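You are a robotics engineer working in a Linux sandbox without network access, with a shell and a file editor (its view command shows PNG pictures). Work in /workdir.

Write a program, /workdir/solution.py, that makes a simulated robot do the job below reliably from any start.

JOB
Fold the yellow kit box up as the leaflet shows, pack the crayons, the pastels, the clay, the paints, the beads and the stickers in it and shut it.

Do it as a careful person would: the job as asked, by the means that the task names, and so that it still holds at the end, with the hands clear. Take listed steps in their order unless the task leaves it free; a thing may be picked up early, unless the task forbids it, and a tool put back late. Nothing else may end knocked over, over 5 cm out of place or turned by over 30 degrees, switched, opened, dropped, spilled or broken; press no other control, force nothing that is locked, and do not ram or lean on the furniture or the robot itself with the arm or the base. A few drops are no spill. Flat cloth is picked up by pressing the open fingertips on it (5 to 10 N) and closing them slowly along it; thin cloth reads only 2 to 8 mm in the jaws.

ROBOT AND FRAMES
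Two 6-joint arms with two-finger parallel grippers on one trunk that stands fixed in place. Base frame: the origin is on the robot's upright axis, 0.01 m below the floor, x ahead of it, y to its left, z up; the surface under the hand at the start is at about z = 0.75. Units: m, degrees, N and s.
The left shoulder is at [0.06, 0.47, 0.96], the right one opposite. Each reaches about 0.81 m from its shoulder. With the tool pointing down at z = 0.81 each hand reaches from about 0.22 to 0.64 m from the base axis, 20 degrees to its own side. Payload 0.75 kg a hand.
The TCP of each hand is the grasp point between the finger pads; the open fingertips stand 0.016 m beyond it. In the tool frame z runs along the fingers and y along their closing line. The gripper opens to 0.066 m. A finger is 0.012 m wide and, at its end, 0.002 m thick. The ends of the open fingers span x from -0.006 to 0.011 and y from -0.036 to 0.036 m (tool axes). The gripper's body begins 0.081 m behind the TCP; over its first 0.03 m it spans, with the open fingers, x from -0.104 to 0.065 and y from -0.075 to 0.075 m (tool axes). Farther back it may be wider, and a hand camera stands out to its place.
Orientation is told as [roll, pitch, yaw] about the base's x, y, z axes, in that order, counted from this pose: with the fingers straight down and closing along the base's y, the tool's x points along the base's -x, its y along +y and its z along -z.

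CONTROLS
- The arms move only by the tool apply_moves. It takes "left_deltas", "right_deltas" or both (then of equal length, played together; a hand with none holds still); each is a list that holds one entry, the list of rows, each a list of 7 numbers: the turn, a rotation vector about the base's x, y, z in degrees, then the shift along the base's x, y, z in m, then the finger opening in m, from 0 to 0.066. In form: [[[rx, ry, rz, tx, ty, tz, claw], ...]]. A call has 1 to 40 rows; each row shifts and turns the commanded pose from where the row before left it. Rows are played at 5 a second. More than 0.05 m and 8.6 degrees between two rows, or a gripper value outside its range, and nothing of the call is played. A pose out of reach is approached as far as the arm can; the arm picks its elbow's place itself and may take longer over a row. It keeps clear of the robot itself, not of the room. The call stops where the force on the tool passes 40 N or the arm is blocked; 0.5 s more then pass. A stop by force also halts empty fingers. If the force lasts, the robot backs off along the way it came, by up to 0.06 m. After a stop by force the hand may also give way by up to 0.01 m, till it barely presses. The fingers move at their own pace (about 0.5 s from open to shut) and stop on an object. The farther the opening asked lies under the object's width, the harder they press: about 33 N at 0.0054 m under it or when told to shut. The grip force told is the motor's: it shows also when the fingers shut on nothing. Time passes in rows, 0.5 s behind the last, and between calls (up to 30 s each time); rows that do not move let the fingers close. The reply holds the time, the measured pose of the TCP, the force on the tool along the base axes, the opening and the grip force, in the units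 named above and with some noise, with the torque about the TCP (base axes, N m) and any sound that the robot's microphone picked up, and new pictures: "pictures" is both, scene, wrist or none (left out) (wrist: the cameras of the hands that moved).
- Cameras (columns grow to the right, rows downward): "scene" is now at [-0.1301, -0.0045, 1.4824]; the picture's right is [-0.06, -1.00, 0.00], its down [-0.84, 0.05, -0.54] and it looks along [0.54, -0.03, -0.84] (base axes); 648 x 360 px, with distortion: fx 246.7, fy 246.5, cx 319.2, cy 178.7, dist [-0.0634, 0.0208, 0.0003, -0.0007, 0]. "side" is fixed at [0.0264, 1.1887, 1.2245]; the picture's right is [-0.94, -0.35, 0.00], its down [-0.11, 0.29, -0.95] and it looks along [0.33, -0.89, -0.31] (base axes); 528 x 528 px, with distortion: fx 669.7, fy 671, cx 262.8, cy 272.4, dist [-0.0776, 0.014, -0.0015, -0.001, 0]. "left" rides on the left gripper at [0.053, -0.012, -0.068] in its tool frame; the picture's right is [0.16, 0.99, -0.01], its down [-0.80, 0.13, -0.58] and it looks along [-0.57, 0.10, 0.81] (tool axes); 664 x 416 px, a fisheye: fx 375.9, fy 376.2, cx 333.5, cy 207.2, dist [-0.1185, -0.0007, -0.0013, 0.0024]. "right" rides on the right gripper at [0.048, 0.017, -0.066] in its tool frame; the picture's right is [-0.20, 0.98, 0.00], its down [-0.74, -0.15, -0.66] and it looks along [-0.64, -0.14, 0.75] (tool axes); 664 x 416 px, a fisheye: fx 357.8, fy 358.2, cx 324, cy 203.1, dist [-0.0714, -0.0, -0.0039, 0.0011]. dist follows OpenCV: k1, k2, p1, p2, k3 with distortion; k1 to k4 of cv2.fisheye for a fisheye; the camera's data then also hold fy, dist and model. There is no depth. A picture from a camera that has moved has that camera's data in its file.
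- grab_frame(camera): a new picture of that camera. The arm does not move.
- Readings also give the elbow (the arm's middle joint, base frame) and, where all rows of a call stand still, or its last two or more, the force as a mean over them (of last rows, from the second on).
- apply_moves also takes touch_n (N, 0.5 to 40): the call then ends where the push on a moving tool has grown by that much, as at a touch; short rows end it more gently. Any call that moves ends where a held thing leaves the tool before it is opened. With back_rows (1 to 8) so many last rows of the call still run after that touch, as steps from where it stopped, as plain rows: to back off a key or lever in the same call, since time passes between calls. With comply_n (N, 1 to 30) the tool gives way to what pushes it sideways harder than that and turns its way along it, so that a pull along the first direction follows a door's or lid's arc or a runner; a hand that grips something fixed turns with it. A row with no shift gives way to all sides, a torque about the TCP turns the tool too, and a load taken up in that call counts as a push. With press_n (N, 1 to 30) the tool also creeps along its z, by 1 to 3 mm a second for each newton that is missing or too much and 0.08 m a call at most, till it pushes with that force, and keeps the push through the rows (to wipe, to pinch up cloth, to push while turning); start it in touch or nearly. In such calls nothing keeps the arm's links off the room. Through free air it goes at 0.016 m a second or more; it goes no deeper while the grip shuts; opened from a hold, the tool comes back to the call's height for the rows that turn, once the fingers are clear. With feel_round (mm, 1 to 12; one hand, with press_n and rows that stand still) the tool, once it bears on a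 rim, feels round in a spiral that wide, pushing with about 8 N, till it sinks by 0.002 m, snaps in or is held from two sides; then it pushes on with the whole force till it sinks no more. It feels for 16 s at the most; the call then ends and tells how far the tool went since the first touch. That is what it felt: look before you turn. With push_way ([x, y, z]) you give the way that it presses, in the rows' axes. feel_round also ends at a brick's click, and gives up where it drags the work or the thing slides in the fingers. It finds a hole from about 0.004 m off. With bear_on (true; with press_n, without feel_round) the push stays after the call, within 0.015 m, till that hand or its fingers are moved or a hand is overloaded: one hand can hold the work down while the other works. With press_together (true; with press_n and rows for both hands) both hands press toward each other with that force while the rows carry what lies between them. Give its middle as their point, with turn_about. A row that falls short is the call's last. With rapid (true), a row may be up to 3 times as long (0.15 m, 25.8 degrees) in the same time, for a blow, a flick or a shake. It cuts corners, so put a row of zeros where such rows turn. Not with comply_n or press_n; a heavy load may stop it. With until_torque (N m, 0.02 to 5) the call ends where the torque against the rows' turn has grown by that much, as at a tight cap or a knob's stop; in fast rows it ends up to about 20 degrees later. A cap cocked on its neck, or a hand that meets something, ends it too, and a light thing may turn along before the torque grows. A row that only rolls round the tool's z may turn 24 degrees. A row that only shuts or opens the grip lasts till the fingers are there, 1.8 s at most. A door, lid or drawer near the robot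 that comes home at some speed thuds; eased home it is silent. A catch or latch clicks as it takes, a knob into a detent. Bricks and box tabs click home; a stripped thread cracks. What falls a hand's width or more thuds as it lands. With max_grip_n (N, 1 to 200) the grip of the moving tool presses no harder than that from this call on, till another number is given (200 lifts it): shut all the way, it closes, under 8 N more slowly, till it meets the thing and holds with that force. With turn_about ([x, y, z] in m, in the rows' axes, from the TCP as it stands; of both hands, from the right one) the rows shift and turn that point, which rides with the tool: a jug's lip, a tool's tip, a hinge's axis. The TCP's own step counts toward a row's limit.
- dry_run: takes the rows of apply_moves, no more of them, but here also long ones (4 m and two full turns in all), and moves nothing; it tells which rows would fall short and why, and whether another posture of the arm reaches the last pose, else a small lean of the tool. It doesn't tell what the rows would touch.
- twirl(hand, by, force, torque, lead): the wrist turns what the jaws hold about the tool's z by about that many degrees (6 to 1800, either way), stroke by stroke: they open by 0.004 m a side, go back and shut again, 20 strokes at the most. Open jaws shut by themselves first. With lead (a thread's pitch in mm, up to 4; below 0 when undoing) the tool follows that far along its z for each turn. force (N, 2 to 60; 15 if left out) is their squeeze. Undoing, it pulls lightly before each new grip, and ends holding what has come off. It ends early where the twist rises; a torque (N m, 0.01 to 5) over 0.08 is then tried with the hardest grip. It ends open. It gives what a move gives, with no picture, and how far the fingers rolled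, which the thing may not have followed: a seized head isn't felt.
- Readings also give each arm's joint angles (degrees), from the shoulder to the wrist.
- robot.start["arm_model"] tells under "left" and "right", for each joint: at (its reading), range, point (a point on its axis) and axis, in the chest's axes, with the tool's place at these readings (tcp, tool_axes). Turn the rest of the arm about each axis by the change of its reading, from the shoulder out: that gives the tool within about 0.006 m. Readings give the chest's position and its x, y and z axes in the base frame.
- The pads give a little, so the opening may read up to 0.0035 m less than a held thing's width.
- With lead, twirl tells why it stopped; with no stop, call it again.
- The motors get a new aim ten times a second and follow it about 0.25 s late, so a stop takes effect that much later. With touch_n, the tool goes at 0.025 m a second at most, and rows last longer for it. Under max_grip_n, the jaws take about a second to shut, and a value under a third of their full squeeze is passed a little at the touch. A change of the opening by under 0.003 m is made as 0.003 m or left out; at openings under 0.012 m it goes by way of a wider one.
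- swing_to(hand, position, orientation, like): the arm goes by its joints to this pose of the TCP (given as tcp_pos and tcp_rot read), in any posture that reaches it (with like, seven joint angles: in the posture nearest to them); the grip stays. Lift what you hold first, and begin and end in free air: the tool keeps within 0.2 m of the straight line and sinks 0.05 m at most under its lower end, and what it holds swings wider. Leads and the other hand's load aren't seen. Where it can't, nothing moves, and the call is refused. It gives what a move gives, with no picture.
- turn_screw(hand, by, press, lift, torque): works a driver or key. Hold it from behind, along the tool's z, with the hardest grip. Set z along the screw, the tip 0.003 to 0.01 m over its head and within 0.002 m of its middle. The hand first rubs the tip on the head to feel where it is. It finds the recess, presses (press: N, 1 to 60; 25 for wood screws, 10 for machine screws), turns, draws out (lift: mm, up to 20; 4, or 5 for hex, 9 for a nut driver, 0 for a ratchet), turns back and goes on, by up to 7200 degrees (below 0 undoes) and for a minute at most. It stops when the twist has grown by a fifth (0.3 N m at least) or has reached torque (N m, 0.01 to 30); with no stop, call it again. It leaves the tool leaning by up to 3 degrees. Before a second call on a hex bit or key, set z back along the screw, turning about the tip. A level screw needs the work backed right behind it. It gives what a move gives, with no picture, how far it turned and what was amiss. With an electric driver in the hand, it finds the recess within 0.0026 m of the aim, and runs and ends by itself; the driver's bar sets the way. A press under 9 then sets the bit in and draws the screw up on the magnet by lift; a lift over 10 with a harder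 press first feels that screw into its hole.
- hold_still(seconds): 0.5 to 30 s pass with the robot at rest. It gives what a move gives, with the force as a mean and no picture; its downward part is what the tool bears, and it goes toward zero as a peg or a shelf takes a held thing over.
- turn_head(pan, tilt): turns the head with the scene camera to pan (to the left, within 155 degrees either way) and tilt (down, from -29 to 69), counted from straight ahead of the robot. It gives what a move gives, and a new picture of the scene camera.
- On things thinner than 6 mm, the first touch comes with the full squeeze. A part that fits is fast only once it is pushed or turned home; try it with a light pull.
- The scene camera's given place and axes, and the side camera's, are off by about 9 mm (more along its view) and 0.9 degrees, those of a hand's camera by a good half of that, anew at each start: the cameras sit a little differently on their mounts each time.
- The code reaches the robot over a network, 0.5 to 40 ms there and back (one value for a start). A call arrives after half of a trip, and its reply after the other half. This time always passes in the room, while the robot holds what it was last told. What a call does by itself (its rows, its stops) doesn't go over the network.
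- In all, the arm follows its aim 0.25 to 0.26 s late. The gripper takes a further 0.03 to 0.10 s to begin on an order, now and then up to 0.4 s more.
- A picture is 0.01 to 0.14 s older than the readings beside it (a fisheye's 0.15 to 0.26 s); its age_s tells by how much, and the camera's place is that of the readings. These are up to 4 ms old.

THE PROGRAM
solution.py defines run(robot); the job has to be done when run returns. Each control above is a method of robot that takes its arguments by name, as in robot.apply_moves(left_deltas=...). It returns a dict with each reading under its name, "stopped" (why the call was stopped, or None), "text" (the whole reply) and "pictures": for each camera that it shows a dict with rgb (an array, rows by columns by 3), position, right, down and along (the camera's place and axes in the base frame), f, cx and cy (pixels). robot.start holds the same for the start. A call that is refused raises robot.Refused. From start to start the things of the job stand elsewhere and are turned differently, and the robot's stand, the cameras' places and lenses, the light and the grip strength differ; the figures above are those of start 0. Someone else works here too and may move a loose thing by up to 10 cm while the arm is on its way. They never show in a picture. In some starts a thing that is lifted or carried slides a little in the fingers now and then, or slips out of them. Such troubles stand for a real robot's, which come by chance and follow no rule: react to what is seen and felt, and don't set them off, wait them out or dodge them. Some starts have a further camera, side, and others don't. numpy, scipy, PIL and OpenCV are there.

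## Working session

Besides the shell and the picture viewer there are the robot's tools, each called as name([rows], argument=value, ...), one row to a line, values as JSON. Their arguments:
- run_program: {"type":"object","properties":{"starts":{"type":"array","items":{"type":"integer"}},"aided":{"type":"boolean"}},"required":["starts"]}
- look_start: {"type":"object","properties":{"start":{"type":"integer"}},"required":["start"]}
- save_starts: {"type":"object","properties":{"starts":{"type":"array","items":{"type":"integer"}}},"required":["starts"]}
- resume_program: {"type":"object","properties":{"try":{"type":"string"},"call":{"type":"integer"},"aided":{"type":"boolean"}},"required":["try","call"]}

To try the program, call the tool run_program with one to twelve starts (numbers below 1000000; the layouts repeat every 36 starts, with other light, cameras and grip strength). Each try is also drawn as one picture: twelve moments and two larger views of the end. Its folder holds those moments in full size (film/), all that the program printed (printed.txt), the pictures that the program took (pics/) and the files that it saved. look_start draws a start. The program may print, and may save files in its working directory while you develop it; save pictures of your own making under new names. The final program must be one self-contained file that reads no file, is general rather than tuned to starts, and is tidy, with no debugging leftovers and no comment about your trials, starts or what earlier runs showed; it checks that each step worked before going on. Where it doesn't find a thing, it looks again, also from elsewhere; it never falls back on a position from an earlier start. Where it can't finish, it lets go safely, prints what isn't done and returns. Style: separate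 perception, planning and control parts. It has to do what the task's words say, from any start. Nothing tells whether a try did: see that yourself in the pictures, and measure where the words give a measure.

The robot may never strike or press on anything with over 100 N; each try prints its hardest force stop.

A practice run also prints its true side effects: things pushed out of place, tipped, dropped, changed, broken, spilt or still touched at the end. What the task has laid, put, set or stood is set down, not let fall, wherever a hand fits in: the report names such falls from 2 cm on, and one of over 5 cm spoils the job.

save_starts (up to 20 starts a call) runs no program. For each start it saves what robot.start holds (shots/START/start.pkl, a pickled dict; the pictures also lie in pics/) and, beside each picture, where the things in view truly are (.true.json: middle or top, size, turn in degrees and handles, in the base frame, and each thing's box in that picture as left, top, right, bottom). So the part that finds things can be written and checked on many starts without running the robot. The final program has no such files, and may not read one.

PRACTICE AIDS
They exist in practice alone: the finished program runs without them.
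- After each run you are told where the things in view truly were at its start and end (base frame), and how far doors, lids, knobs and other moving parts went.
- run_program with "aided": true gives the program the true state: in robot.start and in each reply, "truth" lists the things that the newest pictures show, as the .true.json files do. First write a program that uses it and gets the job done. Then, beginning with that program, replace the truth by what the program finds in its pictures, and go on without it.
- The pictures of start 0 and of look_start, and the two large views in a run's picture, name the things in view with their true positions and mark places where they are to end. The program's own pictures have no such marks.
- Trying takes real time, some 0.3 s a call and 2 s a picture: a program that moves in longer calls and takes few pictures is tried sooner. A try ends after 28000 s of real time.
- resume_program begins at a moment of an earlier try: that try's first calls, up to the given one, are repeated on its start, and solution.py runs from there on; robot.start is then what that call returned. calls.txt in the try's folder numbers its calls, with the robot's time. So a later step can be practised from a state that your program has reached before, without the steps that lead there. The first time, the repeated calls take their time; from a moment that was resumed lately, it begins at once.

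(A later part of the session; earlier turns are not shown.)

run_program(starts=[1008,1009,1010,1011,1012,1013,1014,1015,1016,1017,1018,1019])

```text
start 1008: the program ran to its end; ended at 1924 s after 881 calls; force stops 1, the hardest at 40 N; side effects: none; picture: runs/080_start1008/film.png
truly, at the start (base frame, m): yellow kit box middle [0.501, 0.004, 0.751], turned 168.0 degrees; crayons middle [0.517, 0.389, 0.759], turned -29.0 degrees; yellow kit box inside top [0.501, 0.002, 0.753], turned 168.0 degrees; pastels middle [0.38, -0.4, 0.759], turned -83.0 degrees; clay middle [0.572, -0.48, 0.761], turned 84.0 degrees; paints middle [0.473, -0.439, 0.758], turned 89.0 degrees; beads middle [0.35, 0.239, 0.761], turned 116.0 degrees; stickers middle [0.608, 0.299, 0.758], turned -93.0 degrees; yellow kit box right side middle [0.382, 0.029, 0.751], turned to 0.0 degrees (shut 90.0, open 0.0); yellow kit box right lid wing middle [0.344, -0.199, 0.751], turned to 0.0 degrees (shut 90.0, open 0.0); yellow kit box right front ear middle [0.407, 0.144, 0.751], turned to -0.0 degrees (shut 90.0, open 0.0); yellow kit box right back ear middle [0.358, -0.085, 0.751], turned to 0.0 degrees (shut 90.0, open 0.0); yellow kit box lid middle [0.453, -0.22, 0.751], turned to 0.0 degrees (shut 90.0, open 0.0); yellow kit box back wall middle [0.477, -0.111, 0.751], turned to -0.0 degrees (shut 90.0, open 0.0); yellow kit box lid flap middle [0.431, -0.324, 0.751], turned to 0.0 degrees (shut 90.0, open 0.0); yellow kit box front wall middle [0.526, 0.118, 0.751], turned to -0.0 degrees (shut 90.0, open 0.0)
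truly, at the end (base frame, m): yellow kit box middle [0.482, 0.031, 0.751], turned 156.0 degrees; crayons middle [0.539, 0.032, 0.762], turned -116.0 degrees; yellow kit box inside top [0.481, 0.029, 0.753], turned 156.0 degrees; pastels middle [0.412, 0.014, 0.762], turned -111.0 degrees; clay middle [0.473, 0.029, 0.764], turned 66.0 degrees; paints middle [0.439, 0.082, 0.761], turned -112.0 degrees; beads middle [0.507, -0.041, 0.764], turned -114.0 degrees; stickers middle [0.451, -0.029, 0.761], turned -114.0 degrees; yellow kit box left lid wing middle [0.468, -0.217, 0.771], turned to 101.5 degrees (shut 90.0, open 0.0); yellow kit box lid flap middle [0.349, -0.266, 0.769], turned to 60.2 degrees (shut 90.0, open 0.0); yellow kit box right front ear middle [0.456, 0.139, 0.777], turned to 89.6 degrees (shut 90.0, open 0.0); yellow kit box wall top middle [0.518, 0.112, 0.802], turned to 81.5 degrees (shut 90.0, open 0.0); yellow kit box lid middle [0.389, -0.178, 0.751], turned to -0.0 degrees (shut 90.0, open 0.0); yellow kit box front wall middle [0.519, 0.115, 0.777], turned to 89.5 degrees (shut 90.0, open 0.0); yellow kit box inner wall middle [0.516, 0.108, 0.778], turned to 97.6 degrees (shut 90.0, open 0.0); yellow kit box right lid wing middle [0.307, -0.145, 0.771], turned to 101.5 degrees (shut 90.0, open 0.0)
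truly, parts that move: yellow kit box right side turns from 90 (shut) to 0 (open) degrees: 0 at the start, 0 to 146.7 on the way, 88.8 at the end; yellow kit box right lid wing turns from 90 (shut) to 0 (open) degrees: 0 at the start, 0 to 172 on the way, 101.5 at the end; yellow kit box right front ear turns from 90 (shut) to 0 (open) degrees: -0 at the start, -27.9 to 136.9 on the way, 89.6 at the end; yellow kit box right back ear turns from 90 (shut) to 0 (open) degrees: 0 at the start, -27.9 to 159.8 on the way, 94.8 at the end; yellow kit box lid turns from 90 (shut) to 0 (open) degrees: 0 at the start, 0 to 0.8 on the way, -0 at the end; yellow kit box back wall turns from 90 (shut) to 0 (open) degrees: -0 at the start, -0.5 to 1.4 on the way, 0 at the end; yellow kit box lid flap turns from 90 (shut) to 0 (open) degrees: 0 at the start, 0 to 105.5 on the way, 60.2 at the end; yellow kit box front wall turns from 90 (shut) to 0 (open) degrees: -0 at the start, -0 to 91.6 on the way, 89.5 at the end
Not done: packing it, shutting it (the crayons cannot be brought into the box).

start 1009: the program ran to its end; ended at 1620 s after 714 calls; force stops 0; side effects: none; picture: runs/080_start1009/film.png
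truly, at the start (base frame, m): yellow kit box middle [0.439, 0.0, 0.75], turned -169.0 degrees; crayons middle [0.403, 0.405, 0.757], turned -76.0 degrees; yellow kit box inside top [0.44, -0.002, 0.752], turned -169.0 degrees; pastels middle [0.587, 0.298, 0.758], turned -150.0 degrees; clay middle [0.333, -0.355, 0.76], turned 172.0 degrees; paints middle [0.335, 0.305, 0.758], turned -150.0 degrees; beads middle [0.621, -0.319, 0.759], turned -76.0 degrees; stickers middle [0.584, -0.494, 0.756], turned -10.0 degrees; yellow kit box right back ear middle [0.342, -0.138, 0.75], turned to 0.0 degrees (shut 90.0, open 0.0); yellow kit box right lid wing middle [0.374, -0.249, 0.75], turned to 0.0 degrees (shut 90.0, open 0.0); yellow kit box right front ear middle [0.298, 0.092, 0.75], turned to -0.0 degrees (shut 90.0, open 0.0); yellow kit box right side middle [0.32, -0.023, 0.75], turned to 0.0 degrees (shut 90.0, open 0.0); yellow kit box back wall middle [0.462, -0.115, 0.75], turned to -0.0 degrees (shut 90.0, open 0.0); yellow kit box front wall middle [0.417, 0.114, 0.75], turned to -0.0 degrees (shut 90.0, open 0.0); yellow kit box wall top middle [0.412, 0.142, 0.75], turned to -0.0 degrees (shut 90.0, open 0.0); yellow kit box inner wall middle [0.407, 0.17, 0.75], turned to 0.0 degrees (shut 90.0, open 0.0)
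truly, at the end (base frame, m): yellow kit box middle [0.364, 0.028, 0.75], turned 179.0 degrees; crayons middle [0.414, 0.055, 0.76], turned 91.0 degrees; yellow kit box inside top [0.364, 0.027, 0.752], turned 179.0 degrees; pastels middle [0.31, -0.009, 0.761], turned 92.0 degrees; clay middle [0.359, 0.057, 0.763], turned 91.0 degrees; paints middle [0.31, 0.067, 0.761], turned 90.0 degrees; beads middle [0.419, -0.027, 0.762], turned 89.0 degrees; stickers middle [0.365, -0.025, 0.759], turned -93.0 degrees; yellow kit box wall top middle [0.365, 0.117, 0.801], turned to 76.4 degrees (shut 90.0, open 0.0); yellow kit box left front ear middle [0.433, 0.116, 0.775], turned to 89.6 degrees (shut 90.0, open 0.0); yellow kit box front wall middle [0.365, 0.12, 0.775], turned to 89.6 degrees (shut 90.0, open 0.0); yellow kit box inner wall middle [0.365, 0.113, 0.777], turned to 102.6 degrees (shut 90.0, open 0.0); yellow kit box lid flap middle [0.365, 0.109, 0.774], turned to 86.0 degrees (shut 90.0, open 0.0); yellow kit box left back ear middle [0.432, -0.061, 0.775], turned to 90.1 degrees (shut 90.0, open 0.0); yellow kit box right front ear middle [0.298, 0.118, 0.775], turned to 89.6 degrees (shut 90.0, open 0.0); yellow kit box back wall middle [0.363, -0.064, 0.775], turned to 87.9 degrees (shut 90.0, open 0.0)
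truly, parts that move: yellow kit box right back ear turns from 90 (shut) to 0 (open) degrees: 0 at the start, -23 to 156.5 on the way, 90 at the end; yellow kit box right lid wing turns from 90 (shut) to 0 (open) degrees: 0 at the start, 0 to 172 on the way, 101.5 at the end; yellow kit box right front ear turns from 90 (shut) to 0 (open) degrees: -0 at the start, -23.1 to 138.3 on the way, 89.6 at the end; yellow kit box right side turns from 90 (shut) to 0 (open) degrees: 0 at the start, 0 to 144.5 on the way, 89.5 at the end; yellow kit box back wall turns from 90 (shut) to 0 (open) degrees: -0 at the start, -0.1 to 90.5 on the way, 87.9 at the end; yellow kit box front wall turns from 90 (shut) to 0 (open) degrees: -0 at the start, -0 to 96.3 on the way, 89.6 at the end; yellow kit box wall top turns from 90 (shut) to 0 (open) degrees: -0 at the start, -0 to 97.1 on the way, 76.4 at the end; yellow kit box inner wall turns from 90 (shut) to 0 (open) degrees: 0 at the start, -0.8 to 115.9 on the way, 102.6 at the end

start 1010: the program ran to its end; ended at 1727 s after 744 calls; force stops 0; side effects: none; picture: runs/080_start1010/film.png
truly, at the start (base frame, m): yellow kit box middle [0.41, 0.113, 0.738], turned -176.0 degrees; crayons middle [0.263, 0.439, 0.745], turned -94.0 degrees; yellow kit box inside top [0.41, 0.112, 0.739], turned -176.0 degrees; pastels middle [0.6, -0.34, 0.746], turned 26.0 degrees; clay middle [0.386, -0.341, 0.747], turned -25.0 degrees; paints middle [0.466, -0.4, 0.746], turned 159.0 degrees; beads middle [0.695, 0.271, 0.748], turned 13.0 degrees; stickers middle [0.306, 0.334, 0.744], turned 11.0 degrees; yellow kit box right lid wing middle [0.316, -0.126, 0.738], turned to 0.0 degrees (shut 90.0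, open 0.0); yellow kit box lid middle [0.427, -0.114, 0.738], turned to 0.0 degrees (shut 90.0, open 0.0); yellow kit box lid flap middle [0.434, -0.221, 0.738], turned to 0.0 degrees (shut 90.0, open 0.0); yellow kit box front wall middle [0.401, 0.23, 0.738], turned to -0.0 degrees (shut 90.0, open 0.0); yellow kit box wall top middle [0.399, 0.258, 0.738], turned to -0.0 degrees (shut 90.0, open 0.0); yellow kit box right back ear middle [0.297, -0.012, 0.738], turned to 0.0 degrees (shut 90.0, open 0.0); yellow kit box inner wall middle [0.397, 0.286, 0.738], turned to 0.0 degrees (shut 90.0, open 0.0); yellow kit box right front ear middle [0.28, 0.221, 0.738], turned to -0.0 degrees (shut 90.0, open 0.0)
truly, at the end (base frame, m): yellow kit box middle [0.366, 0.023, 0.738], turned -170.0 degrees; crayons middle [0.41, 0.062, 0.748], turned 101.0 degrees; yellow kit box inside top [0.367, 0.022, 0.739], turned -170.0 degrees; pastels middle [0.321, -0.029, 0.749], turned 101.0 degrees; clay middle [0.355, 0.055, 0.75], turned -78.0 degrees; paints middle [0.303, 0.049, 0.749], turned 102.0 degrees; beads middle [0.427, -0.016, 0.751], turned -79.0 degrees; stickers middle [0.374, -0.023, 0.747], turned 101.0 degrees; yellow kit box left front ear middle [0.417, 0.122, 0.763], turned to 89.6 degrees (shut 90.0, open 0.0); yellow kit box wall top middle [0.351, 0.11, 0.788], turned to 83.1 degrees (shut 90.0, open 0.0); yellow kit box front wall middle [0.35, 0.114, 0.763], turned to 89.5 degrees (shut 90.0, open 0.0); yellow kit box inner wall middle [0.352, 0.107, 0.764], turned to 96.0 degrees (shut 90.0, open 0.0); yellow kit box lid flap middle [0.352, 0.102, 0.762], turned to 86.0 degrees (shut 90.0, open 0.0); yellow kit box back wall middle [0.382, -0.068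, 0.763], turned to 87.9 degrees (shut 90.0, open 0.0); yellow kit box left back ear middle [0.449, -0.052, 0.763], turned to 90.0 degrees (shut 90.0, open 0.0)
truly, parts that move: yellow kit box right lid wing turns from 90 (shut) to 0 (open) degrees: 0 at the start, 0 to 170.3 on the way, 100 at the end; yellow kit box lid turns from 90 (shut) to 0 (open) degrees: 0 at the start, -1.7 to 93.8 on the way, 93.8 at the end; yellow kit box lid flap turns from 90 (shut) to 0 (open) degrees: 0 at the start, 0 to 106.5 on the way, 86 at the end; yellow kit box front wall turns from 90 (shut) to 0 (open) degrees: -0 at the start, -0 to 91.5 on the way, 89.5 at the end; yellow kit box wall top turns from 90 (shut) to 0 (open) degrees: -0 at the start, -0 to 98.4 on the way, 83.1 at the end; yellow kit box right back ear turns from 90 (shut) to 0 (open) degrees: 0 at the start, -60.3 to 153.2 on the way, 90 at the end; yellow kit box inner wall turns from 90 (shut) to 0 (open) degrees: 0 at the start, 0 to 108.9 on the way, 96 at the end; yellow kit box right front ear turns from 90 (shut) to 0 (open) degrees: -0 at the start, -60.4 to 137.2 on the way, 89.6 at the end

start 1011: the program ran to its end; ended at 1494 s after 646 calls; force stops 0; side effects: none; picture: runs/080_start1011/film.png
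truly, at the start (base frame, m): yellow kit box middle [0.436, -0.043, 0.743], turned -158.0 degrees; crayons middle [0.553, -0.574, 0.751], turned -6.0 degrees; yellow kit box inside top [0.437, -0.044, 0.744], turned -158.0 degrees; pastels middle [0.519, 0.262, 0.75], turned 11.0 degrees; clay middle [0.581, -0.473, 0.751], turned 167.0 degrees; paints middle [0.617, 0.191, 0.75], turned -61.0 degrees; beads middle [0.331, -0.421, 0.751], turned 158.0 degrees; stickers middle [0.401, 0.407, 0.749], turned -26.0 degrees; yellow kit box right lid wing middle [0.418, -0.299, 0.743], turned to 0.0 degrees (shut 90.0, open 0.0); yellow kit box lid flap middle [0.559, -0.355, 0.743], turned to 0.0 degrees (shut 90.0, open 0.0); yellow kit box lid middle [0.52, -0.255, 0.743], turned to 0.0 degrees (shut 90.0, open 0.0); yellow kit box right front ear middle [0.28, 0.022, 0.743], turned to -0.0 degrees (shut 90.0, open 0.0); yellow kit box right back ear middle [0.366, -0.195, 0.743], turned to 0.0 degrees (shut 90.0, open 0.0); yellow kit box wall top middle [0.383, 0.092, 0.743], turned to -0.0 degrees (shut 90.0, open 0.0); yellow kit box inner wall middle [0.373, 0.118, 0.743], turned to 0.0 degrees (shut 90.0, open 0.0); yellow kit box front wall middle [0.394, 0.066, 0.743], turned to -0.0 degrees (shut 90.0, open 0.0)
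truly, at the end (base frame, m): yellow kit box middle [0.359, 0.002, 0.743], turned 175.0 degrees; crayons middle [0.409, 0.019, 0.754], turned 86.0 degrees; yellow kit box inside top [0.359, 0.001, 0.744], turned 175.0 degrees; pastels middle [0.302, -0.027, 0.753], turned -94.0 degrees; clay middle [0.352, 0.028, 0.754], turned -94.0 degrees; paints middle [0.307, 0.046, 0.753], turned 85.0 degrees; beads middle [0.408, -0.057, 0.754], turned -95.0 degrees; stickers middle [0.352, -0.048, 0.752], turned 83.0 degrees; yellow kit box wall top middle [0.367, 0.091, 0.793], turned to 80.3 degrees (shut 90.0, open 0.0); yellow kit box left back ear middle [0.42, -0.091, 0.768], turned to 90.1 degrees (shut 90.0, open 0.0); yellow kit box left front ear middle [0.434, 0.085, 0.768], turned to 89.6 degrees (shut 90.0, open 0.0); yellow kit box front wall middle [0.367, 0.094, 0.768], turned to 89.5 degrees (shut 90.0, open 0.0); yellow kit box back wall middle [0.351, -0.09, 0.768], turned to 88.0 degrees (shut 90.0, open 0.0); yellow kit box inner wall middle [0.366, 0.087, 0.769], turned to 98.7 degrees (shut 90.0, open 0.0); yellow kit box lid flap middle [0.366, 0.083, 0.769], turned to 86.9 degrees (shut 90.0, open 0.0); yellow kit box right front ear middle [0.299, 0.096, 0.768], turned to 89.6 degrees (shut 90.0, open 0.0)
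truly, parts that move: yellow kit box right lid wing turns from 90 (shut) to 0 (open) degrees: 0 at the start, 0 to 169.4 on the way, 99.2 at the end; yellow kit box lid flap turns from 90 (shut) to 0 (open) degrees: 0 at the start, 0 to 113.6 on the way, 86.9 at the end; yellow kit box lid turns from 90 (shut) to 0 (open) degrees: 0 at the start, -1.9 to 93 on the way, 93 at the end; yellow kit box right front ear turns from 90 (shut) to 0 (open) degrees: -0 at the start, -44.5 to 136.8 on the way, 89.6 at the end; yellow kit box right back ear turns from 90 (shut) to 0 (open) degrees: 0 at the start, -44.4 to 153.6 on the way, 90.1 at the end; yellow kit box wall top turns from 90 (shut) to 0 (open) degrees: -0 at the start, -0 to 97.2 on the way, 80.3 at the end; yellow kit box inner wall turns from 90 (shut) to 0 (open) degrees: 0 at the start, 0 to 109.8 on the way, 98.7 at the end; yellow kit box front wall turns from 90 (shut) to 0 (open) degrees: -0 at the start, -0 to 91.8 on the way, 89.5 at the end

start 1012: the program ran to its end; ended at 1787 s after 764 calls; force stops 1, the hardest at 44 N; side effects: none; picture: runs/080_start1012/film.png
truly, at the start (base frame, m): yellow kit box middle [0.296, -0.051, 0.735], turned -151.0 degrees; crayons middle [0.324, 0.395, 0.742], turned 34.0 degrees; yellow kit box inside top [0.297, -0.052, 0.736], turned -151.0 degrees; pastels middle [0.637, -0.304, 0.743], turned -82.0 degrees; clay middle [0.279, 0.207, 0.743], turned -84.0 degrees; paints middle [0.25, -0.437, 0.742], turned 141.0 degrees; beads middle [0.424, 0.338, 0.744], turned -88.0 degrees; stickers middle [0.317, -0.549, 0.742], turned -4.0 degrees; yellow kit box back wall middle [0.353, -0.153, 0.735], turned to -0.0 degrees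 (shut 90.0, open 0.0); yellow kit box lid middle [0.407, -0.25, 0.735], turned to 0.0 degrees (shut 90.0, open 0.0); yellow kit box right back ear middle [0.246, -0.211, 0.735], turned to 0.0 degrees (shut 90.0, open 0.0); yellow kit box right lid wing middle [0.311, -0.307, 0.735], turned to 0.0 degrees (shut 90.0, open 0.0); yellow kit box left lid wing middle [0.506, -0.199, 0.735], turned to 0.0 degrees (shut 90.0, open 0.0); yellow kit box left back ear middle [0.458, -0.093, 0.735], turned to 0.0 degrees (shut 90.0, open 0.0); yellow kit box front wall middle [0.239, 0.051, 0.735], turned to -0.0 degrees (shut 90.0, open 0.0); yellow kit box wall top middle [0.225, 0.076, 0.735], turned to -0.0 degrees (shut 90.0, open 0.0)
truly, at the end (base frame, m): yellow kit box middle [0.351, 0.006, 0.735], turned -161.0 degrees; crayons middle [0.387, 0.051, 0.745], turned 110.0 degrees; yellow kit box inside top [0.351, 0.004, 0.736], turned -161.0 degrees; pastels middle [0.314, -0.052, 0.746], turned -71.0 degrees; clay middle [0.336, 0.039, 0.746], turned -71.0 degrees; paints middle [0.288, 0.025, 0.745], turned 110.0 degrees; beads middle [0.422, -0.025, 0.747], turned 106.0 degrees; stickers middle [0.368, -0.039, 0.745], turned 110.0 degrees; yellow kit box left front ear middle [0.386, 0.111, 0.76], turned to 89.6 degrees (shut 90.0, open 0.0); yellow kit box wall top middle [0.322, 0.089, 0.785], turned to 80.8 degrees (shut 90.0, open 0.0); yellow kit box back wall middle [0.38, -0.082, 0.76], turned to 87.8 degrees (shut 90.0, open 0.0); yellow kit box right back ear middle [0.314, -0.1, 0.76], turned to 90.0 degrees (shut 90.0, open 0.0); yellow kit box front wall middle [0.321, 0.093, 0.76], turned to 89.5 degrees (shut 90.0, open 0.0); yellow kit box left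 back ear middle [0.444, -0.056, 0.76], turned to 90.0 degrees (shut 90.0, open 0.0); yellow kit box inner wall middle [0.323, 0.086, 0.761], turned to 98.2 degrees (shut 90.0, open 0.0); yellow kit box lid flap middle [0.325, 0.082, 0.763], turned to 87.3 degrees (shut 90.0, open 0.0)
truly, parts that move: yellow kit box back wall turns from 90 (shut) to 0 (open) degrees: -0 at the start, -0.2 to 90.5 on the way, 87.8 at the end; yellow kit box lid turns from 90 (shut) to 0 (open) degrees: 0 at the start, -1.7 to 92.5 on the way, 92.5 at the end; yellow kit box right back ear turns from 90 (shut) to 0 (open) degrees: 0 at the start, -49.4 to 159.8 on the way, 90 at the end; yellow kit box right lid wing turns from 90 (shut) to 0 (open) degrees: 0 at the start, 0 to 172 on the way, 101.3 at the end; yellow kit box left lid wing turns from 90 (shut) to 0 (open) degrees: 0 at the start, 0 to 172 on the way, 101.1 at the end; yellow kit box left back ear turns from 90 (shut) to 0 (open) degrees: 0 at the start, -27.9 to 148.8 on the way, 90 at the end; yellow kit box front wall turns from 90 (shut) to 0 (open) degrees: -0 at the start, -0 to 91.5 on the way, 89.5 at the end; yellow kit box wall top turns from 90 (shut) to 0 (open) degrees: -0 at the start, -0 to 97.8 on the way, 80.8 at the end

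start 1013: the program ran to its end; ended at 1539 s after 675 calls; force stops 0; side effects: none; picture: runs/080_start1013/film.png
truly, at the start (base frame, m): yellow kit box middle [0.435, 0.031, 0.738], turned -161.0 degrees; crayons middle [0.486, -0.4, 0.747], turned 165.0 degrees; yellow kit box inside top [0.436, 0.029, 0.74], turned -161.0 degrees; pastels middle [0.714, 0.314, 0.747], turned 152.0 degrees; clay middle [0.489, 0.359, 0.748], turned -101.0 degrees; paints middle [0.321, 0.414, 0.746], turned -144.0 degrees; beads middle [0.636, -0.395, 0.747], turned -24.0 degrees; stickers middle [0.411, -0.359, 0.745], turned 71.0 degrees; yellow kit box right front ear middle [0.282, 0.102, 0.738], turned to -0.0 degrees (shut 90.0, open 0.0); yellow kit box wall top middle [0.388, 0.168, 0.738], turned to -0.0 degrees (shut 90.0, open 0.0); yellow kit box front wall middle [0.397, 0.141, 0.738], turned to -0.0 degrees (shut 90.0, open 0.0); yellow kit box inner wall middle [0.379, 0.194, 0.738], turned to 0.0 degrees (shut 90.0, open 0.0); yellow kit box right back ear middle [0.358, -0.119, 0.738], turned to 0.0 degrees (shut 90.0, open 0.0); yellow kit box right side middle [0.32, -0.009, 0.738], turned to 0.0 degrees (shut 90.0, open 0.0); yellow kit box right lid wing middle [0.405, -0.225, 0.738], turned to 0.0 degrees (shut 90.0, open 0.0); yellow kit box left front ear middle [0.512, 0.181, 0.738], turned to -0.0 degrees (shut 90.0, open 0.0)
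truly, at the end (base frame, m): yellow kit box middle [0.373, 0.021, 0.738], turned -165.0 degrees; crayons middle [0.416, 0.055, 0.75], turned -76.0 degrees; yellow kit box inside top [0.373, 0.019, 0.74], turned -165.0 degrees; pastels middle [0.332, -0.028, 0.75], turned 108.0 degrees; clay middle [0.362, 0.047, 0.751], turned -74.0 degrees; paints middle [0.312, 0.043, 0.749], turned 104.0 degrees; beads middle [0.443, -0.024, 0.75], turned 103.0 degrees; stickers middle [0.392, -0.033, 0.748], turned -78.0 degrees; yellow kit box left front ear middle [0.415, 0.124, 0.764], turned to 89.6 degrees (shut 90.0, open 0.0); yellow kit box wall top middle [0.35, 0.106, 0.789], turned to 81.3 degrees (shut 90.0, open 0.0); yellow kit box front wall middle [0.349, 0.11, 0.764], turned to 89.5 degrees (shut 90.0, open 0.0); yellow kit box inner wall middle [0.351, 0.103, 0.765], turned to 97.8 degrees (shut 90.0, open 0.0); yellow kit box lid flap middle [0.352, 0.099, 0.765], turned to 86.7 degrees (shut 90.0, open 0.0); yellow kit box back wall middle [0.397, -0.069, 0.764], turned to 87.9 degrees (shut 90.0, open 0.0); yellow kit box right back ear middle [0.329, -0.082, 0.764], turned to 90.0 degrees (shut 90.0, open 0.0); yellow kit box left side middle [0.466, 0.046, 0.764], turned to 89.4 degrees (shut 90.0, open 0.0)
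truly, parts that move: yellow kit box right front ear turns from 90 (shut) to 0 (open) degrees: -0 at the start, -31.9 to 137.3 on the way, 89.6 at the end; yellow kit box wall top turns from 90 (shut) to 0 (open) degrees: -0 at the start, -0 to 97.9 on the way, 81.3 at the end; yellow kit box front wall turns from 90 (shut) to 0 (open) degrees: -0 at the start, -0 to 90.7 on the way, 89.5 at the end; yellow kit box inner wall turns from 90 (shut) to 0 (open) degrees: 0 at the start, 0 to 108.7 on the way, 97.8 at the end; yellow kit box right back ear turns from 90 (shut) to 0 (open) degrees: 0 at the start, -31.8 to 153.8 on the way, 90 at the end; yellow kit box right side turns from 90 (shut) to 0 (open) degrees: 0 at the start, 0 to 147.7 on the way, 89.4 at the end; yellow kit box right lid wing turns from 90 (shut) to 0 (open) degrees: 0 at the start, 0 to 167.6 on the way, 98.5 at the end; yellow kit box left front ear turns from 90 (shut) to 0 (open) degrees: -0 at the start, -27 to 136.5 on the way, 89.6 at the end

start 1014: the program ran to its end; ended at 1509 s after 663 calls; force stops 0; side effects: none; picture: runs/080_start1014/film.png
truly, at the start (base frame, m): yellow kit box middle [0.433, 0.084, 0.734], turned -176.0 degrees; crayons middle [0.448, -0.46, 0.742], turned -70.0 degrees; yellow kit box inside top [0.433, 0.082, 0.735], turned -176.0 degrees; pastels middle [0.462, -0.325, 0.742], turned 140.0 degrees; clay middle [0.295, 0.402, 0.743], turned -90.0 degrees; paints middle [0.407, 0.31, 0.742], turned 13.0 degrees; beads middle [0.553, 0.304, 0.743], turned 27.0 degrees; stickers middle [0.283, -0.303, 0.74], turned 9.0 degrees; yellow kit box right lid wing middle [0.338, -0.155, 0.734], turned to 0.0 degrees (shut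 90.0, open 0.0); yellow kit box right back ear middle [0.32, -0.041, 0.734], turned to 0.0 degrees (shut 90.0, open 0.0); yellow kit box lid middle [0.449, -0.144, 0.734], turned to 0.0 degrees (shut 90.0, open 0.0); yellow kit box back wall middle [0.441, -0.033, 0.734], turned to -0.0 degrees (shut 90.0, open 0.0); yellow kit box front wall middle [0.425, 0.2, 0.734], turned to -0.0 degrees (shut 90.0, open 0.0); yellow kit box wall top middle [0.423, 0.229, 0.734], turned to -0.0 degrees (shut 90.0, open 0.0); yellow kit box right front ear middle [0.304, 0.193, 0.734], turned to -0.0 degrees (shut 90.0, open 0.0); yellow kit box inner wall middle [0.421, 0.256, 0.734], turned to 0.0 degrees (shut 90.0, open 0.0)
truly, at the end (base frame, m): yellow kit box middle [0.357, 0.013, 0.734], turned -163.0 degrees; crayons middle [0.393, 0.049, 0.745], turned -72.0 degrees; yellow kit box inside top [0.357, 0.012, 0.735], turned -163.0 degrees; pastels middle [0.317, -0.044, 0.745], turned -72.0 degrees; clay middle [0.34, 0.039, 0.746], turned -72.0 degrees; paints middle [0.291, 0.033, 0.745], turned -71.0 degrees; beads middle [0.431, -0.018, 0.746], turned -74.0 degrees; stickers middle [0.375, -0.04, 0.743], turned 109.0 degrees; yellow kit box left front ear middle [0.395, 0.118, 0.759], turned to 89.6 degrees (shut 90.0, open 0.0); yellow kit box wall top middle [0.33, 0.098, 0.784], turned to 82.3 degrees (shut 90.0, open 0.0); yellow kit box front wall middle [0.33, 0.101, 0.759], turned to 89.5 degrees (shut 90.0, open 0.0); yellow kit box inner wall middle [0.332, 0.094, 0.76], turned to 96.8 degrees (shut 90.0, open 0.0); yellow kit box lid flap middle [0.333, 0.09, 0.758], turned to 85.7 degrees (shut 90.0, open 0.0); yellow kit box back wall middle [0.384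, -0.075, 0.759], turned to 87.7 degrees (shut 90.0, open 0.0); yellow kit box right back ear middle [0.317, -0.092, 0.759], turned to 89.7 degrees (shut 90.0, open 0.0)
truly, parts that move: yellow kit box right lid wing turns from 90 (shut) to 0 (open) degrees: 0 at the start, 0 to 169.3 on the way, 98.3 at the end; yellow kit box right back ear turns from 90 (shut) to 0 (open) degrees: 0 at the start, -27.9 to 149.3 on the way, 89.7 at the end; yellow kit box lid turns from 90 (shut) to 0 (open) degrees: 0 at the start, -1.9 to 94.1 on the way, 94.1 at the end; yellow kit box back wall turns from 90 (shut) to 0 (open) degrees: -0 at the start, -0.6 to 90.5 on the way, 87.7 at the end; yellow kit box front wall turns from 90 (shut) to 0 (open) degrees: -0 at the start, -0 to 90.5 on the way, 89.5 at the end; yellow kit box wall top turns from 90 (shut) to 0 (open) degrees: -0 at the start, -0 to 98.4 on the way, 82.3 at the end; yellow kit box right front ear turns from 90 (shut) to 0 (open) degrees: -0 at the start, -27.9 to 139.9 on the way, 89.6 at the end; yellow kit box inner wall turns from 90 (shut) to 0 (open) degrees: 0 at the start, 0 to 108.9 on the way, 96.8 at the end

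start 1015: the program ran to its end; ended at 1691 s after 723 calls; force stops 1, the hardest at 41 N; side effects: none; picture: runs/080_start1015/film.png
truly, at the start (base frame, m): yellow kit box middle [0.388, 0.007, 0.734], turned -169.0 degrees; crayons middle [0.537, 0.321, 0.741], turned -49.0 degrees; yellow kit box inside top [0.389, 0.006, 0.736], turned -169.0 degrees; pastels middle [0.523, -0.476, 0.743], turned -64.0 degrees; clay middle [0.432, -0.452, 0.743], turned 159.0 degrees; paints middle [0.379, 0.346, 0.741], turned 5.0 degrees; beads middle [0.431, 0.293, 0.743], turned -88.0 degrees; stickers middle [0.335, -0.374, 0.74], turned 150.0 degrees; yellow kit box front wall middle [0.365, 0.122, 0.734], turned to -0.0 degrees (shut 90.0, open 0.0); yellow kit box wall top middle [0.36, 0.15, 0.734], turned to -0.0 degrees (shut 90.0, open 0.0); yellow kit box lid middle [0.433, -0.217, 0.734], turned to 0.0 degrees (shut 90.0, open 0.0); yellow kit box back wall middle [0.411, -0.107, 0.734], turned to -0.0 degrees (shut 90.0, open 0.0); yellow kit box inner wall middle [0.354, 0.177, 0.734], turned to 0.0 degrees (shut 90.0, open 0.0); yellow kit box right lid wing middle [0.324, -0.242, 0.734], turned to 0.0 degrees (shut 90.0, open 0.0); yellow kit box right front ear middle [0.246, 0.099, 0.734], turned to -0.0 degrees (shut 90.0, open 0.0); yellow kit box right back ear middle [0.292, -0.131, 0.734], turned to 0.0 degrees (shut 90.0, open 0.0)
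truly, at the end (base frame, m): yellow kit box middle [0.365, 0.02, 0.734], turned -164.0 degrees; crayons middle [0.401, 0.063, 0.744], turned 107.0 degrees; yellow kit box inside top [0.365, 0.018, 0.736], turned -164.0 degrees; pastels middle [0.323, -0.038, 0.746], turned 107.0 degrees; clay middle [0.347, 0.043, 0.746], turned 107.0 degrees; paints middle [0.3, 0.041, 0.744], turned 107.0 degrees; beads middle [0.429, -0.018, 0.746], turned 106.0 degrees; stickers middle [0.379, -0.035, 0.743], turned 106.0 degrees; yellow kit box left front ear middle [0.404, 0.123, 0.759], turned to 89.6 degrees (shut 90.0, open 0.0); yellow kit box wall top middle [0.34, 0.105, 0.785], turned to 81.3 degrees (shut 90.0, open 0.0); yellow kit box front wall middle [0.339, 0.108, 0.759], turned to 89.5 degrees (shut 90.0, open 0.0); yellow kit box inner wall middle [0.341, 0.101, 0.761], turned to 97.8 degrees (shut 90.0, open 0.0); yellow kit box lid flap middle [0.342, 0.097, 0.757], turned to 86.0 degrees (shut 90.0, open 0.0); yellow kit box back wall middle [0.39, -0.069, 0.759], turned to 88.3 degrees (shut 90.0, open 0.0); yellow kit box right back ear middle [0.323, -0.084, 0.759], turned to 90.4 degrees (shut 90.0, open 0.0); yellow kit box left side middle [0.457, 0.047, 0.759], turned to 89.6 degrees (shut 90.0, open 0.0)
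truly, parts that move: yellow kit box front wall turns from 90 (shut) to 0 (open) degrees: -0 at the start, -0 to 90.5 on the way, 89.5 at the end; yellow kit box wall top turns from 90 (shut) to 0 (open) degrees: -0 at the start, -0 to 98.1 on the way, 81.3 at the end; yellow kit box lid turns from 90 (shut) to 0 (open) degrees: 0 at the start, -1.8 to 93.9 on the way, 93.9 at the end; yellow kit box back wall turns from 90 (shut) to 0 (open) degrees: -0 at the start, -0.8 to 90.5 on the way, 88.3 at the end; yellow kit box inner wall turns from 90 (shut) to 0 (open) degrees: 0 at the start, 0 to 109.7 on the way, 97.8 at the end; yellow kit box right lid wing turns from 90 (shut) to 0 (open) degrees: 0 at the start, 0 to 172 on the way, 101.1 at the end; yellow kit box right front ear turns from 90 (shut) to 0 (open) degrees: -0 at the start, -49.1 to 138.2 on the way, 89.6 at the end; yellow kit box right back ear turns from 90 (shut) to 0 (open) degrees: 0 at the start, -48.4 to 158.6 on the way, 90.4 at the end

start 1016: the program ran to its end; ended at 1428 s after 620 calls; force stops 0; side effects: none; picture: runs/080_start1016/film.png
truly, at the start (base frame, m): yellow kit box middle [0.404, 0.017, 0.734], turned -170.0 degrees; crayons middle [0.673, 0.369, 0.741], turned 168.0 degrees; yellow kit box inside top [0.404, 0.016, 0.736], turned -170.0 degrees; pastels middle [0.481, -0.463, 0.742], turned -100.0 degrees; clay middle [0.328, -0.341, 0.743], turned -137.0 degrees; paints middle [0.299, -0.52, 0.742], turned 82.0 degrees; beads middle [0.363, 0.33, 0.743], turned 48.0 degrees; stickers middle [0.501, 0.414, 0.74], turned 77.0 degrees; yellow kit box front wall middle [0.383, 0.132, 0.734], turned to -0.0 degrees (shut 90.0,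 open 0.0); yellow kit box right front ear middle [0.263, 0.111, 0.734], turned to -0.0 degrees (shut 90.0, open 0.0); yellow kit box wall top middle [0.378, 0.16, 0.734], turned to -0.0 degrees (shut 90.0, open 0.0); yellow kit box inner wall middle [0.373, 0.188, 0.734], turned to 0.0 degrees (shut 90.0, open 0.0); yellow kit box right side middle [0.284, -0.005, 0.734], turned to 0.0 degrees (shut 90.0, open 0.0); yellow kit box right back ear middle [0.306, -0.119, 0.734], turned to 0.0 degrees (shut 90.0, open 0.0); yellow kit box back wall middle [0.425, -0.097, 0.734], turned to -0.0 degrees (shut 90.0, open 0.0); yellow kit box left front ear middle [0.502, 0.155, 0.734], turned to -0.0 degrees (shut 90.0, open 0.0)
truly, at the end (base frame, m): yellow kit box middle [0.371, 0.065, 0.734], turned -175.0 degrees; crayons middle [0.417, 0.095, 0.744], turned -84.0 degrees; yellow kit box inside top [0.371, 0.064, 0.736], turned -175.0 degrees; pastels middle [0.322, 0.015, 0.745], turned 95.0 degrees; clay middle [0.361, 0.096, 0.746], turned -84.0 degrees; paints middle [0.313, 0.095, 0.745], turned 95.0 degrees; beads middle [0.428, 0.019, 0.746], turned 95.0 degrees; stickers middle [0.374, 0.014, 0.743], turned 95.0 degrees; yellow kit box wall top middle [0.364, 0.154, 0.785], turned to 81.2 degrees (shut 90.0, open 0.0); yellow kit box left front ear middle [0.431, 0.159, 0.759], turned to 89.6 degrees (shut 90.0, open 0.0); yellow kit box front wall middle [0.363, 0.157, 0.759], turned to 89.5 degrees (shut 90.0, open 0.0); yellow kit box inner wall middle [0.364, 0.15, 0.761], turned to 97.9 degrees (shut 90.0, open 0.0); yellow kit box lid flap middle [0.364, 0.145, 0.759], turned to 86.0 degrees (shut 90.0, open 0.0); yellow kit box right front ear middle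 [0.296, 0.148, 0.759], turned to 89.6 degrees (shut 90.0, open 0.0); yellow kit box left side middle [0.467, 0.074, 0.759], turned to 89.5 degrees (shut 90.0, open 0.0); yellow kit box left lid wing middle [0.459, 0.069, 0.763], turned to 101.2 degrees (shut 90.0, open 0.0)
truly, parts that move: yellow kit box front wall turns from 90 (shut) to 0 (open) degrees: -0 at the start, -0 to 91.4 on the way, 89.5 at the end; yellow kit box right front ear turns from 90 (shut) to 0 (open) degrees: -0 at the start, -16 to 141 on the way, 89.6 at the end; yellow kit box wall top turns from 90 (shut) to 0 (open) degrees: -0 at the start, -0 to 97.4 on the way, 81.2 at the end; yellow kit box inner wall turns from 90 (shut) to 0 (open) degrees: 0 at the start, 0 to 110.2 on the way, 97.9 at the end; yellow kit box right side turns from 90 (shut) to 0 (open) degrees: 0 at the start, 0 to 148.5 on the way, 89.5 at the end; yellow kit box right back ear turns from 90 (shut) to 0 (open) degrees: 0 at the start, -35.2 to 154 on the way, 89.6 at the end; yellow kit box back wall turns from 90 (shut) to 0 (open) degrees: -0 at the start, -0.6 to 90.5 on the way, 87.6 at the end; yellow kit box left front ear turns from 90 (shut) to 0 (open) degrees: -0 at the start, -27.9 to 138 on the way, 89.6 at the end

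start 1017: the program ran to its end; ended at 1804 s after 728 calls; force stops 0; side effects: none; picture: runs/080_start1017/film.png
truly, at the start (base frame, m): yellow kit box middle [0.421, 0.06, 0.745], turned -173.0 degrees; crayons middle [0.346, -0.393, 0.752], turned -129.0 degrees; yellow kit box inside top [0.421, 0.058, 0.746], turned -173.0 degrees; pastels middle [0.629, -0.228, 0.753], turned -126.0 degrees; clay middle [0.633, -0.349, 0.754], turned -35.0 degrees; paints middle [0.657, 0.436, 0.753], turned -178.0 degrees; beads middle [0.622, 0.316, 0.754], turned -177.0 degrees; stickers middle [0.562, 0.41, 0.751], turned 159.0 degrees; yellow kit box right front ear middle [0.286, 0.161, 0.745], turned to -0.0 degrees (shut 90.0, open 0.0); yellow kit box front wall middle [0.407, 0.176, 0.745], turned to -0.0 degrees (shut 90.0, open 0.0); yellow kit box wall top middle [0.403, 0.204, 0.745], turned to -0.0 degrees (shut 90.0, open 0.0); yellow kit box right side middle [0.3, 0.045, 0.745], turned to 0.0 degrees (shut 90.0, open 0.0); yellow kit box inner wall middle [0.4, 0.232, 0.745], turned to 0.0 degrees (shut 90.0, open 0.0); yellow kit box right back ear middle [0.315, -0.071, 0.745], turned to 0.0 degrees (shut 90.0, open 0.0); yellow kit box left front ear middle [0.527, 0.191, 0.745], turned to -0.0 degrees (shut 90.0, open 0.0); yellow kit box right lid wing middle [0.339, -0.184, 0.745], turned to 0.0 degrees (shut 90.0, open 0.0)
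truly, at the end (base frame, m): yellow kit box middle [0.359, -0.005, 0.745], turned -162.0 degrees; crayons middle [0.402, 0.034, 0.755], turned 109.0 degrees; yellow kit box inside top [0.36, -0.006, 0.746], turned -162.0 degrees; pastels middle [0.326, -0.059, 0.756], turned 107.0 degrees; clay middle [0.351, 0.018, 0.757], turned 104.0 degrees; paints middle [0.298, 0.013, 0.762], turned 122.0 degrees; beads middle [0.622, 0.316, 0.754], turned -177.0 degrees; stickers middle [0.562, 0.41, 0.751], turned 159.0 degrees; yellow kit box lid flap middle [0.46, -0.313, 0.763], turned to 60.5 degrees (shut 90.0, open 0.0); yellow kit box right lid wing middle [0.347, -0.252, 0.764], turned to 101.8 degrees (shut 90.0, open 0.0); yellow kit box left lid wing middle [0.515, -0.197, 0.764], turned to 100.7 degrees (shut 90.0, open 0.0); yellow kit box lid middle [0.43, -0.222, 0.745], turned to -0.0 degrees (shut 90.0, open 0.0); yellow kit box left front ear middle [0.396, 0.101, 0.771], turned to 89.6 degrees (shut 90.0, open 0.0); yellow kit box back wall middle [0.395, -0.116, 0.745], turned to 0.0 degrees (shut 90.0, open 0.0); yellow kit box wall top middle [0.332, 0.08, 0.796], turned to 79.7 degrees (shut 90.0, open 0.0); yellow kit box right back ear middle [0.32, -0.109, 0.771], turned to 92.4 degrees (shut 90.0, open 0.0)
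truly, parts that move: yellow kit box right front ear turns from 90 (shut) to 0 (open) degrees: -0 at the start, -32 to 139.7 on the way, 89.7 at the end; yellow kit box front wall turns from 90 (shut) to 0 (open) degrees: -0 at the start, -0 to 90.1 on the way, 89.5 at the end; yellow kit box wall top turns from 90 (shut) to 0 (open) degrees: -0 at the start, -0 to 97.7 on the way, 79.7 at the end; yellow kit box right side turns from 90 (shut) to 0 (open) degrees: 0 at the start, 0 to 147.7 on the way, 88.6 at the end; yellow kit box inner wall turns from 90 (shut) to 0 (open) degrees: 0 at the start, 0 to 110.5 on the way, 99.4 at the end; yellow kit box right back ear turns from 90 (shut) to 0 (open) degrees: 0 at the start, -31.9 to 155.3 on the way, 92.4 at the end; yellow kit box left front ear turns from 90 (shut) to 0 (open) degrees: -0 at the start, -27.9 to 137 on the way, 89.6 at the end; yellow kit box right lid wing turns from 90 (shut) to 0 (open) degrees: 0 at the start, 0 to 172 on the way, 101.8 at the end
Not done: packing it, shutting it (the paints cannot be brought into the box).

start 1018: the program ran to its end; ended at 1637 s after 706 calls; force stops 0; side effects: none; picture: runs/080_start1018/film.png
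truly, at the start (base frame, m): yellow kit box middle [0.459, 0.161, 0.751], turned 166.0 degrees; crayons middle [0.479, -0.405, 0.758], turned 91.0 degrees; yellow kit box inside top [0.459, 0.159, 0.752], turned 166.0 degrees; pastels middle [0.37, -0.285, 0.759], turned 24.0 degrees; clay middle [0.528, 0.454, 0.76], turned 43.0 degrees; paints middle [0.47, 0.523, 0.758], turned 104.0 degrees; beads middle [0.614, -0.296, 0.761], turned 159.0 degrees; stickers middle [0.347, 0.467, 0.758], turned -142.0 degrees; yellow kit box right lid wing middle [0.297, -0.038, 0.751], turned to 0.0 degrees (shut 90.0, open 0.0); yellow kit box lid middle [0.406, -0.061, 0.751], turned to 0.0 degrees (shut 90.0, open 0.0); yellow kit box lid flap middle [0.381, -0.165, 0.751], turned to 0.0 degrees (shut 90.0, open 0.0); yellow kit box right side middle [0.341, 0.189, 0.751], turned to 0.0 degrees (shut 90.0, open 0.0); yellow kit box back wall middle [0.432, 0.047, 0.751], turned to -0.0 degrees (shut 90.0, open 0.0); yellow kit box right back ear middle [0.314, 0.076, 0.751], turned to 0.0 degrees (shut 90.0, open 0.0); yellow kit box left lid wing middle [0.513, -0.091, 0.751], turned to 0.0 degrees (shut 90.0, open 0.0); yellow kit box right front ear middle [0.369, 0.303, 0.751], turned to -0.0 degrees (shut 90.0, open 0.0)
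truly, at the end (base frame, m): yellow kit box middle [0.376, -0.029, 0.751], turned -166.0 degrees; crayons middle [0.417, 0.006, 0.761], turned -77.0 degrees; yellow kit box inside top [0.377, -0.03, 0.752], turned -166.0 degrees; pastels middle [0.336, -0.085, 0.762], turned -76.0 degrees; clay middle [0.362, 0.002, 0.763], turned -76.0 degrees; paints middle [0.316, -0.004, 0.761], turned 104.0 degrees; beads middle [0.441, -0.066, 0.764], turned 103.0 degrees; stickers middle [0.388, -0.076, 0.761], turned -77.0 degrees; yellow kit box back wall middle [0.399, -0.119, 0.776], turned to 87.9 degrees (shut 90.0, open 0.0); yellow kit box left back ear middle [0.464, -0.098, 0.776], turned to 89.9 degrees (shut 90.0, open 0.0); yellow kit box right back ear middle [0.331, -0.131, 0.776], turned to 90.0 degrees (shut 90.0, open 0.0); yellow kit box left front ear middle [0.421, 0.073, 0.776], turned to 89.6 degrees (shut 90.0, open 0.0); yellow kit box wall top middle [0.355, 0.057, 0.801], turned to 81.0 degrees (shut 90.0, open 0.0); yellow kit box lid middle [0.378, -0.035, 0.797], turned to 94.3 degrees (shut 90.0, open 0.0); yellow kit box front wall middle [0.354, 0.06, 0.776], turned to 89.5 degrees (shut 90.0, open 0.0); kit box leaflet middle [0.765, 0.139, 0.882], turned -94.0 degrees
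truly, parts that move: yellow kit box right lid wing turns from 90 (shut) to 0 (open) degrees: 0 at the start, 0 to 169.4 on the way, 99.4 at the end; yellow kit box lid turns from 90 (shut) to 0 (open) degrees: 0 at the start, -2 to 94.3 on the way, 94.3 at the end; yellow kit box lid flap turns from 90 (shut) to 0 (open) degrees: 0 at the start, 0 to 109.8 on the way, 85.5 at the end; yellow kit box right side turns from 90 (shut) to 0 (open) degrees: 0 at the start, 0 to 142.9 on the way, 88.9 at the end; yellow kit box back wall turns from 90 (shut) to 0 (open) degrees: -0 at the start, -0.3 to 90.5 on the way, 87.9 at the end; yellow kit box right back ear turns from 90 (shut) to 0 (open) degrees: 0 at the start, -18.5 to 154 on the way, 90 at the end; yellow kit box left lid wing turns from 90 (shut) to 0 (open) degrees: 0 at the start, 0 to 171.1 on the way, 100.4 at the end; yellow kit box right front ear turns from 90 (shut) to 0 (open) degrees: -0 at the start, -5.3 to 141.7 on the way, 89.6 at the end

start 1019: the program ran to its end; ended at 1505 s after 672 calls; force stops 0; side effects: none; picture: runs/080_start1019/film.png
truly, at the start (base frame, m): yellow kit box middle [0.462, 0.087, 0.74], turned 138.0 degrees; crayons middle [0.295, 0.301, 0.748], turned 38.0 degrees; yellow kit box inside top [0.461, 0.085, 0.742], turned 138.0 degrees; pastels middle [0.447, -0.481, 0.748], turned -43.0 degrees; clay middle [0.304, 0.409, 0.749], turned 113.0 degrees; paints middle [0.386, 0.33, 0.747], turned 92.0 degrees; beads middle [0.459, -0.277, 0.749], turned 24.0 degrees; stickers middle [0.319, -0.374, 0.746], turned -167.0 degrees; yellow kit box lid middle [0.309, -0.083, 0.74], turned to 0.0 degrees (shut 90.0, open 0.0); yellow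 kit box right side middle [0.372, 0.168, 0.74], turned to 0.0 degrees (shut 90.0, open 0.0); yellow kit box right back ear middle [0.294, 0.082, 0.74], turned to 0.0 degrees (shut 90.0, open 0.0); yellow kit box left lid wing middle [0.39, -0.16, 0.74], turned to 0.0 degrees (shut 90.0, open 0.0); yellow kit box lid flap middle [0.238, -0.162, 0.74], turned to 0.0 degrees (shut 90.0, open 0.0); yellow kit box back wall middle [0.384, 0.0, 0.74], turned to -0.0 degrees (shut 90.0, open 0.0); yellow kit box left back ear middle [0.474, -0.081, 0.74], turned to 0.0 degrees (shut 90.0, open 0.0); yellow kit box right lid wing middle [0.224, -0.011, 0.74], turned to 0.0 degrees (shut 90.0, open 0.0)
truly, at the end (base frame, m): yellow kit box middle [0.382, -0.03, 0.74], turned 179.0 degrees; crayons middle [0.429, -0.004, 0.751], turned 88.0 degrees; yellow kit box inside top [0.382, -0.032, 0.742], turned 179.0 degrees; pastels middle [0.328, -0.071, 0.751], turned 89.0 degrees; clay middle [0.375, 0.0, 0.752], turned 90.0 degrees; paints middle [0.328, 0.01, 0.75], turned 91.0 degrees; beads middle [0.436, -0.085, 0.752], turned 90.0 degrees; stickers middle [0.384, -0.083, 0.749], turned -90.0 degrees; yellow kit box left back ear middle [0.448, -0.12, 0.765], turned to 90.4 degrees (shut 90.0, open 0.0); yellow kit box back wall middle [0.38, -0.123, 0.765], turned to 88.2 degrees (shut 90.0, open 0.0); yellow kit box wall top middle [0.383, 0.058, 0.791], turned to 83.0 degrees (shut 90.0, open 0.0); yellow kit box right back ear middle [0.311, -0.117, 0.765], turned to 90.4 degrees (shut 90.0, open 0.0); yellow kit box left front ear middle [0.451, 0.057, 0.765], turned to 89.6 degrees (shut 90.0, open 0.0); yellow kit box front wall middle [0.384, 0.062, 0.765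], turned to 89.5 degrees (shut 90.0, open 0.0); yellow kit box inner wall middle [0.383, 0.054, 0.766], turned to 96.1 degrees (shut 90.0, open 0.0); yellow kit box lid middle [0.382, -0.037, 0.787], turned to 93.9 degrees (shut 90.0, open 0.0)
truly, parts that move: yellow kit box lid turns from 90 (shut) to 0 (open) degrees: 0 at the start, -1.6 to 93.9 on the way, 93.9 at the end; yellow kit box right side turns from 90 (shut) to 0 (open) degrees: 0 at the start, 0 to 156.5 on the way, 89.6 at the end; yellow kit box right back ear turns from 90 (shut) to 0 (open) degrees: 0 at the start, -64.5 to 152.2 on the way, 90.4 at the end; yellow kit box left lid wing turns from 90 (shut) to 0 (open) degrees: 0 at the start, 0 to 166.2 on the way, 91.8 at the end; yellow kit box lid flap turns from 90 (shut) to 0 (open) degrees: 0 at the start, 0 to 104.7 on the way, 85.9 at the end; yellow kit box back wall turns from 90 (shut) to 0 (open) degrees: -0 at the start, -0.1 to 90.5 on the way, 88.2 at the end; yellow kit box left back ear turns from 90 (shut) to 0 (open) degrees: 0 at the start, -28.3 to 149.1 on the way, 90.4 at the end; yellow kit box right lid wing turns from 90 (shut) to 0 (open) degrees: 0 at the start, 0 to 169.9 on the way, 99.2 at the end
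```

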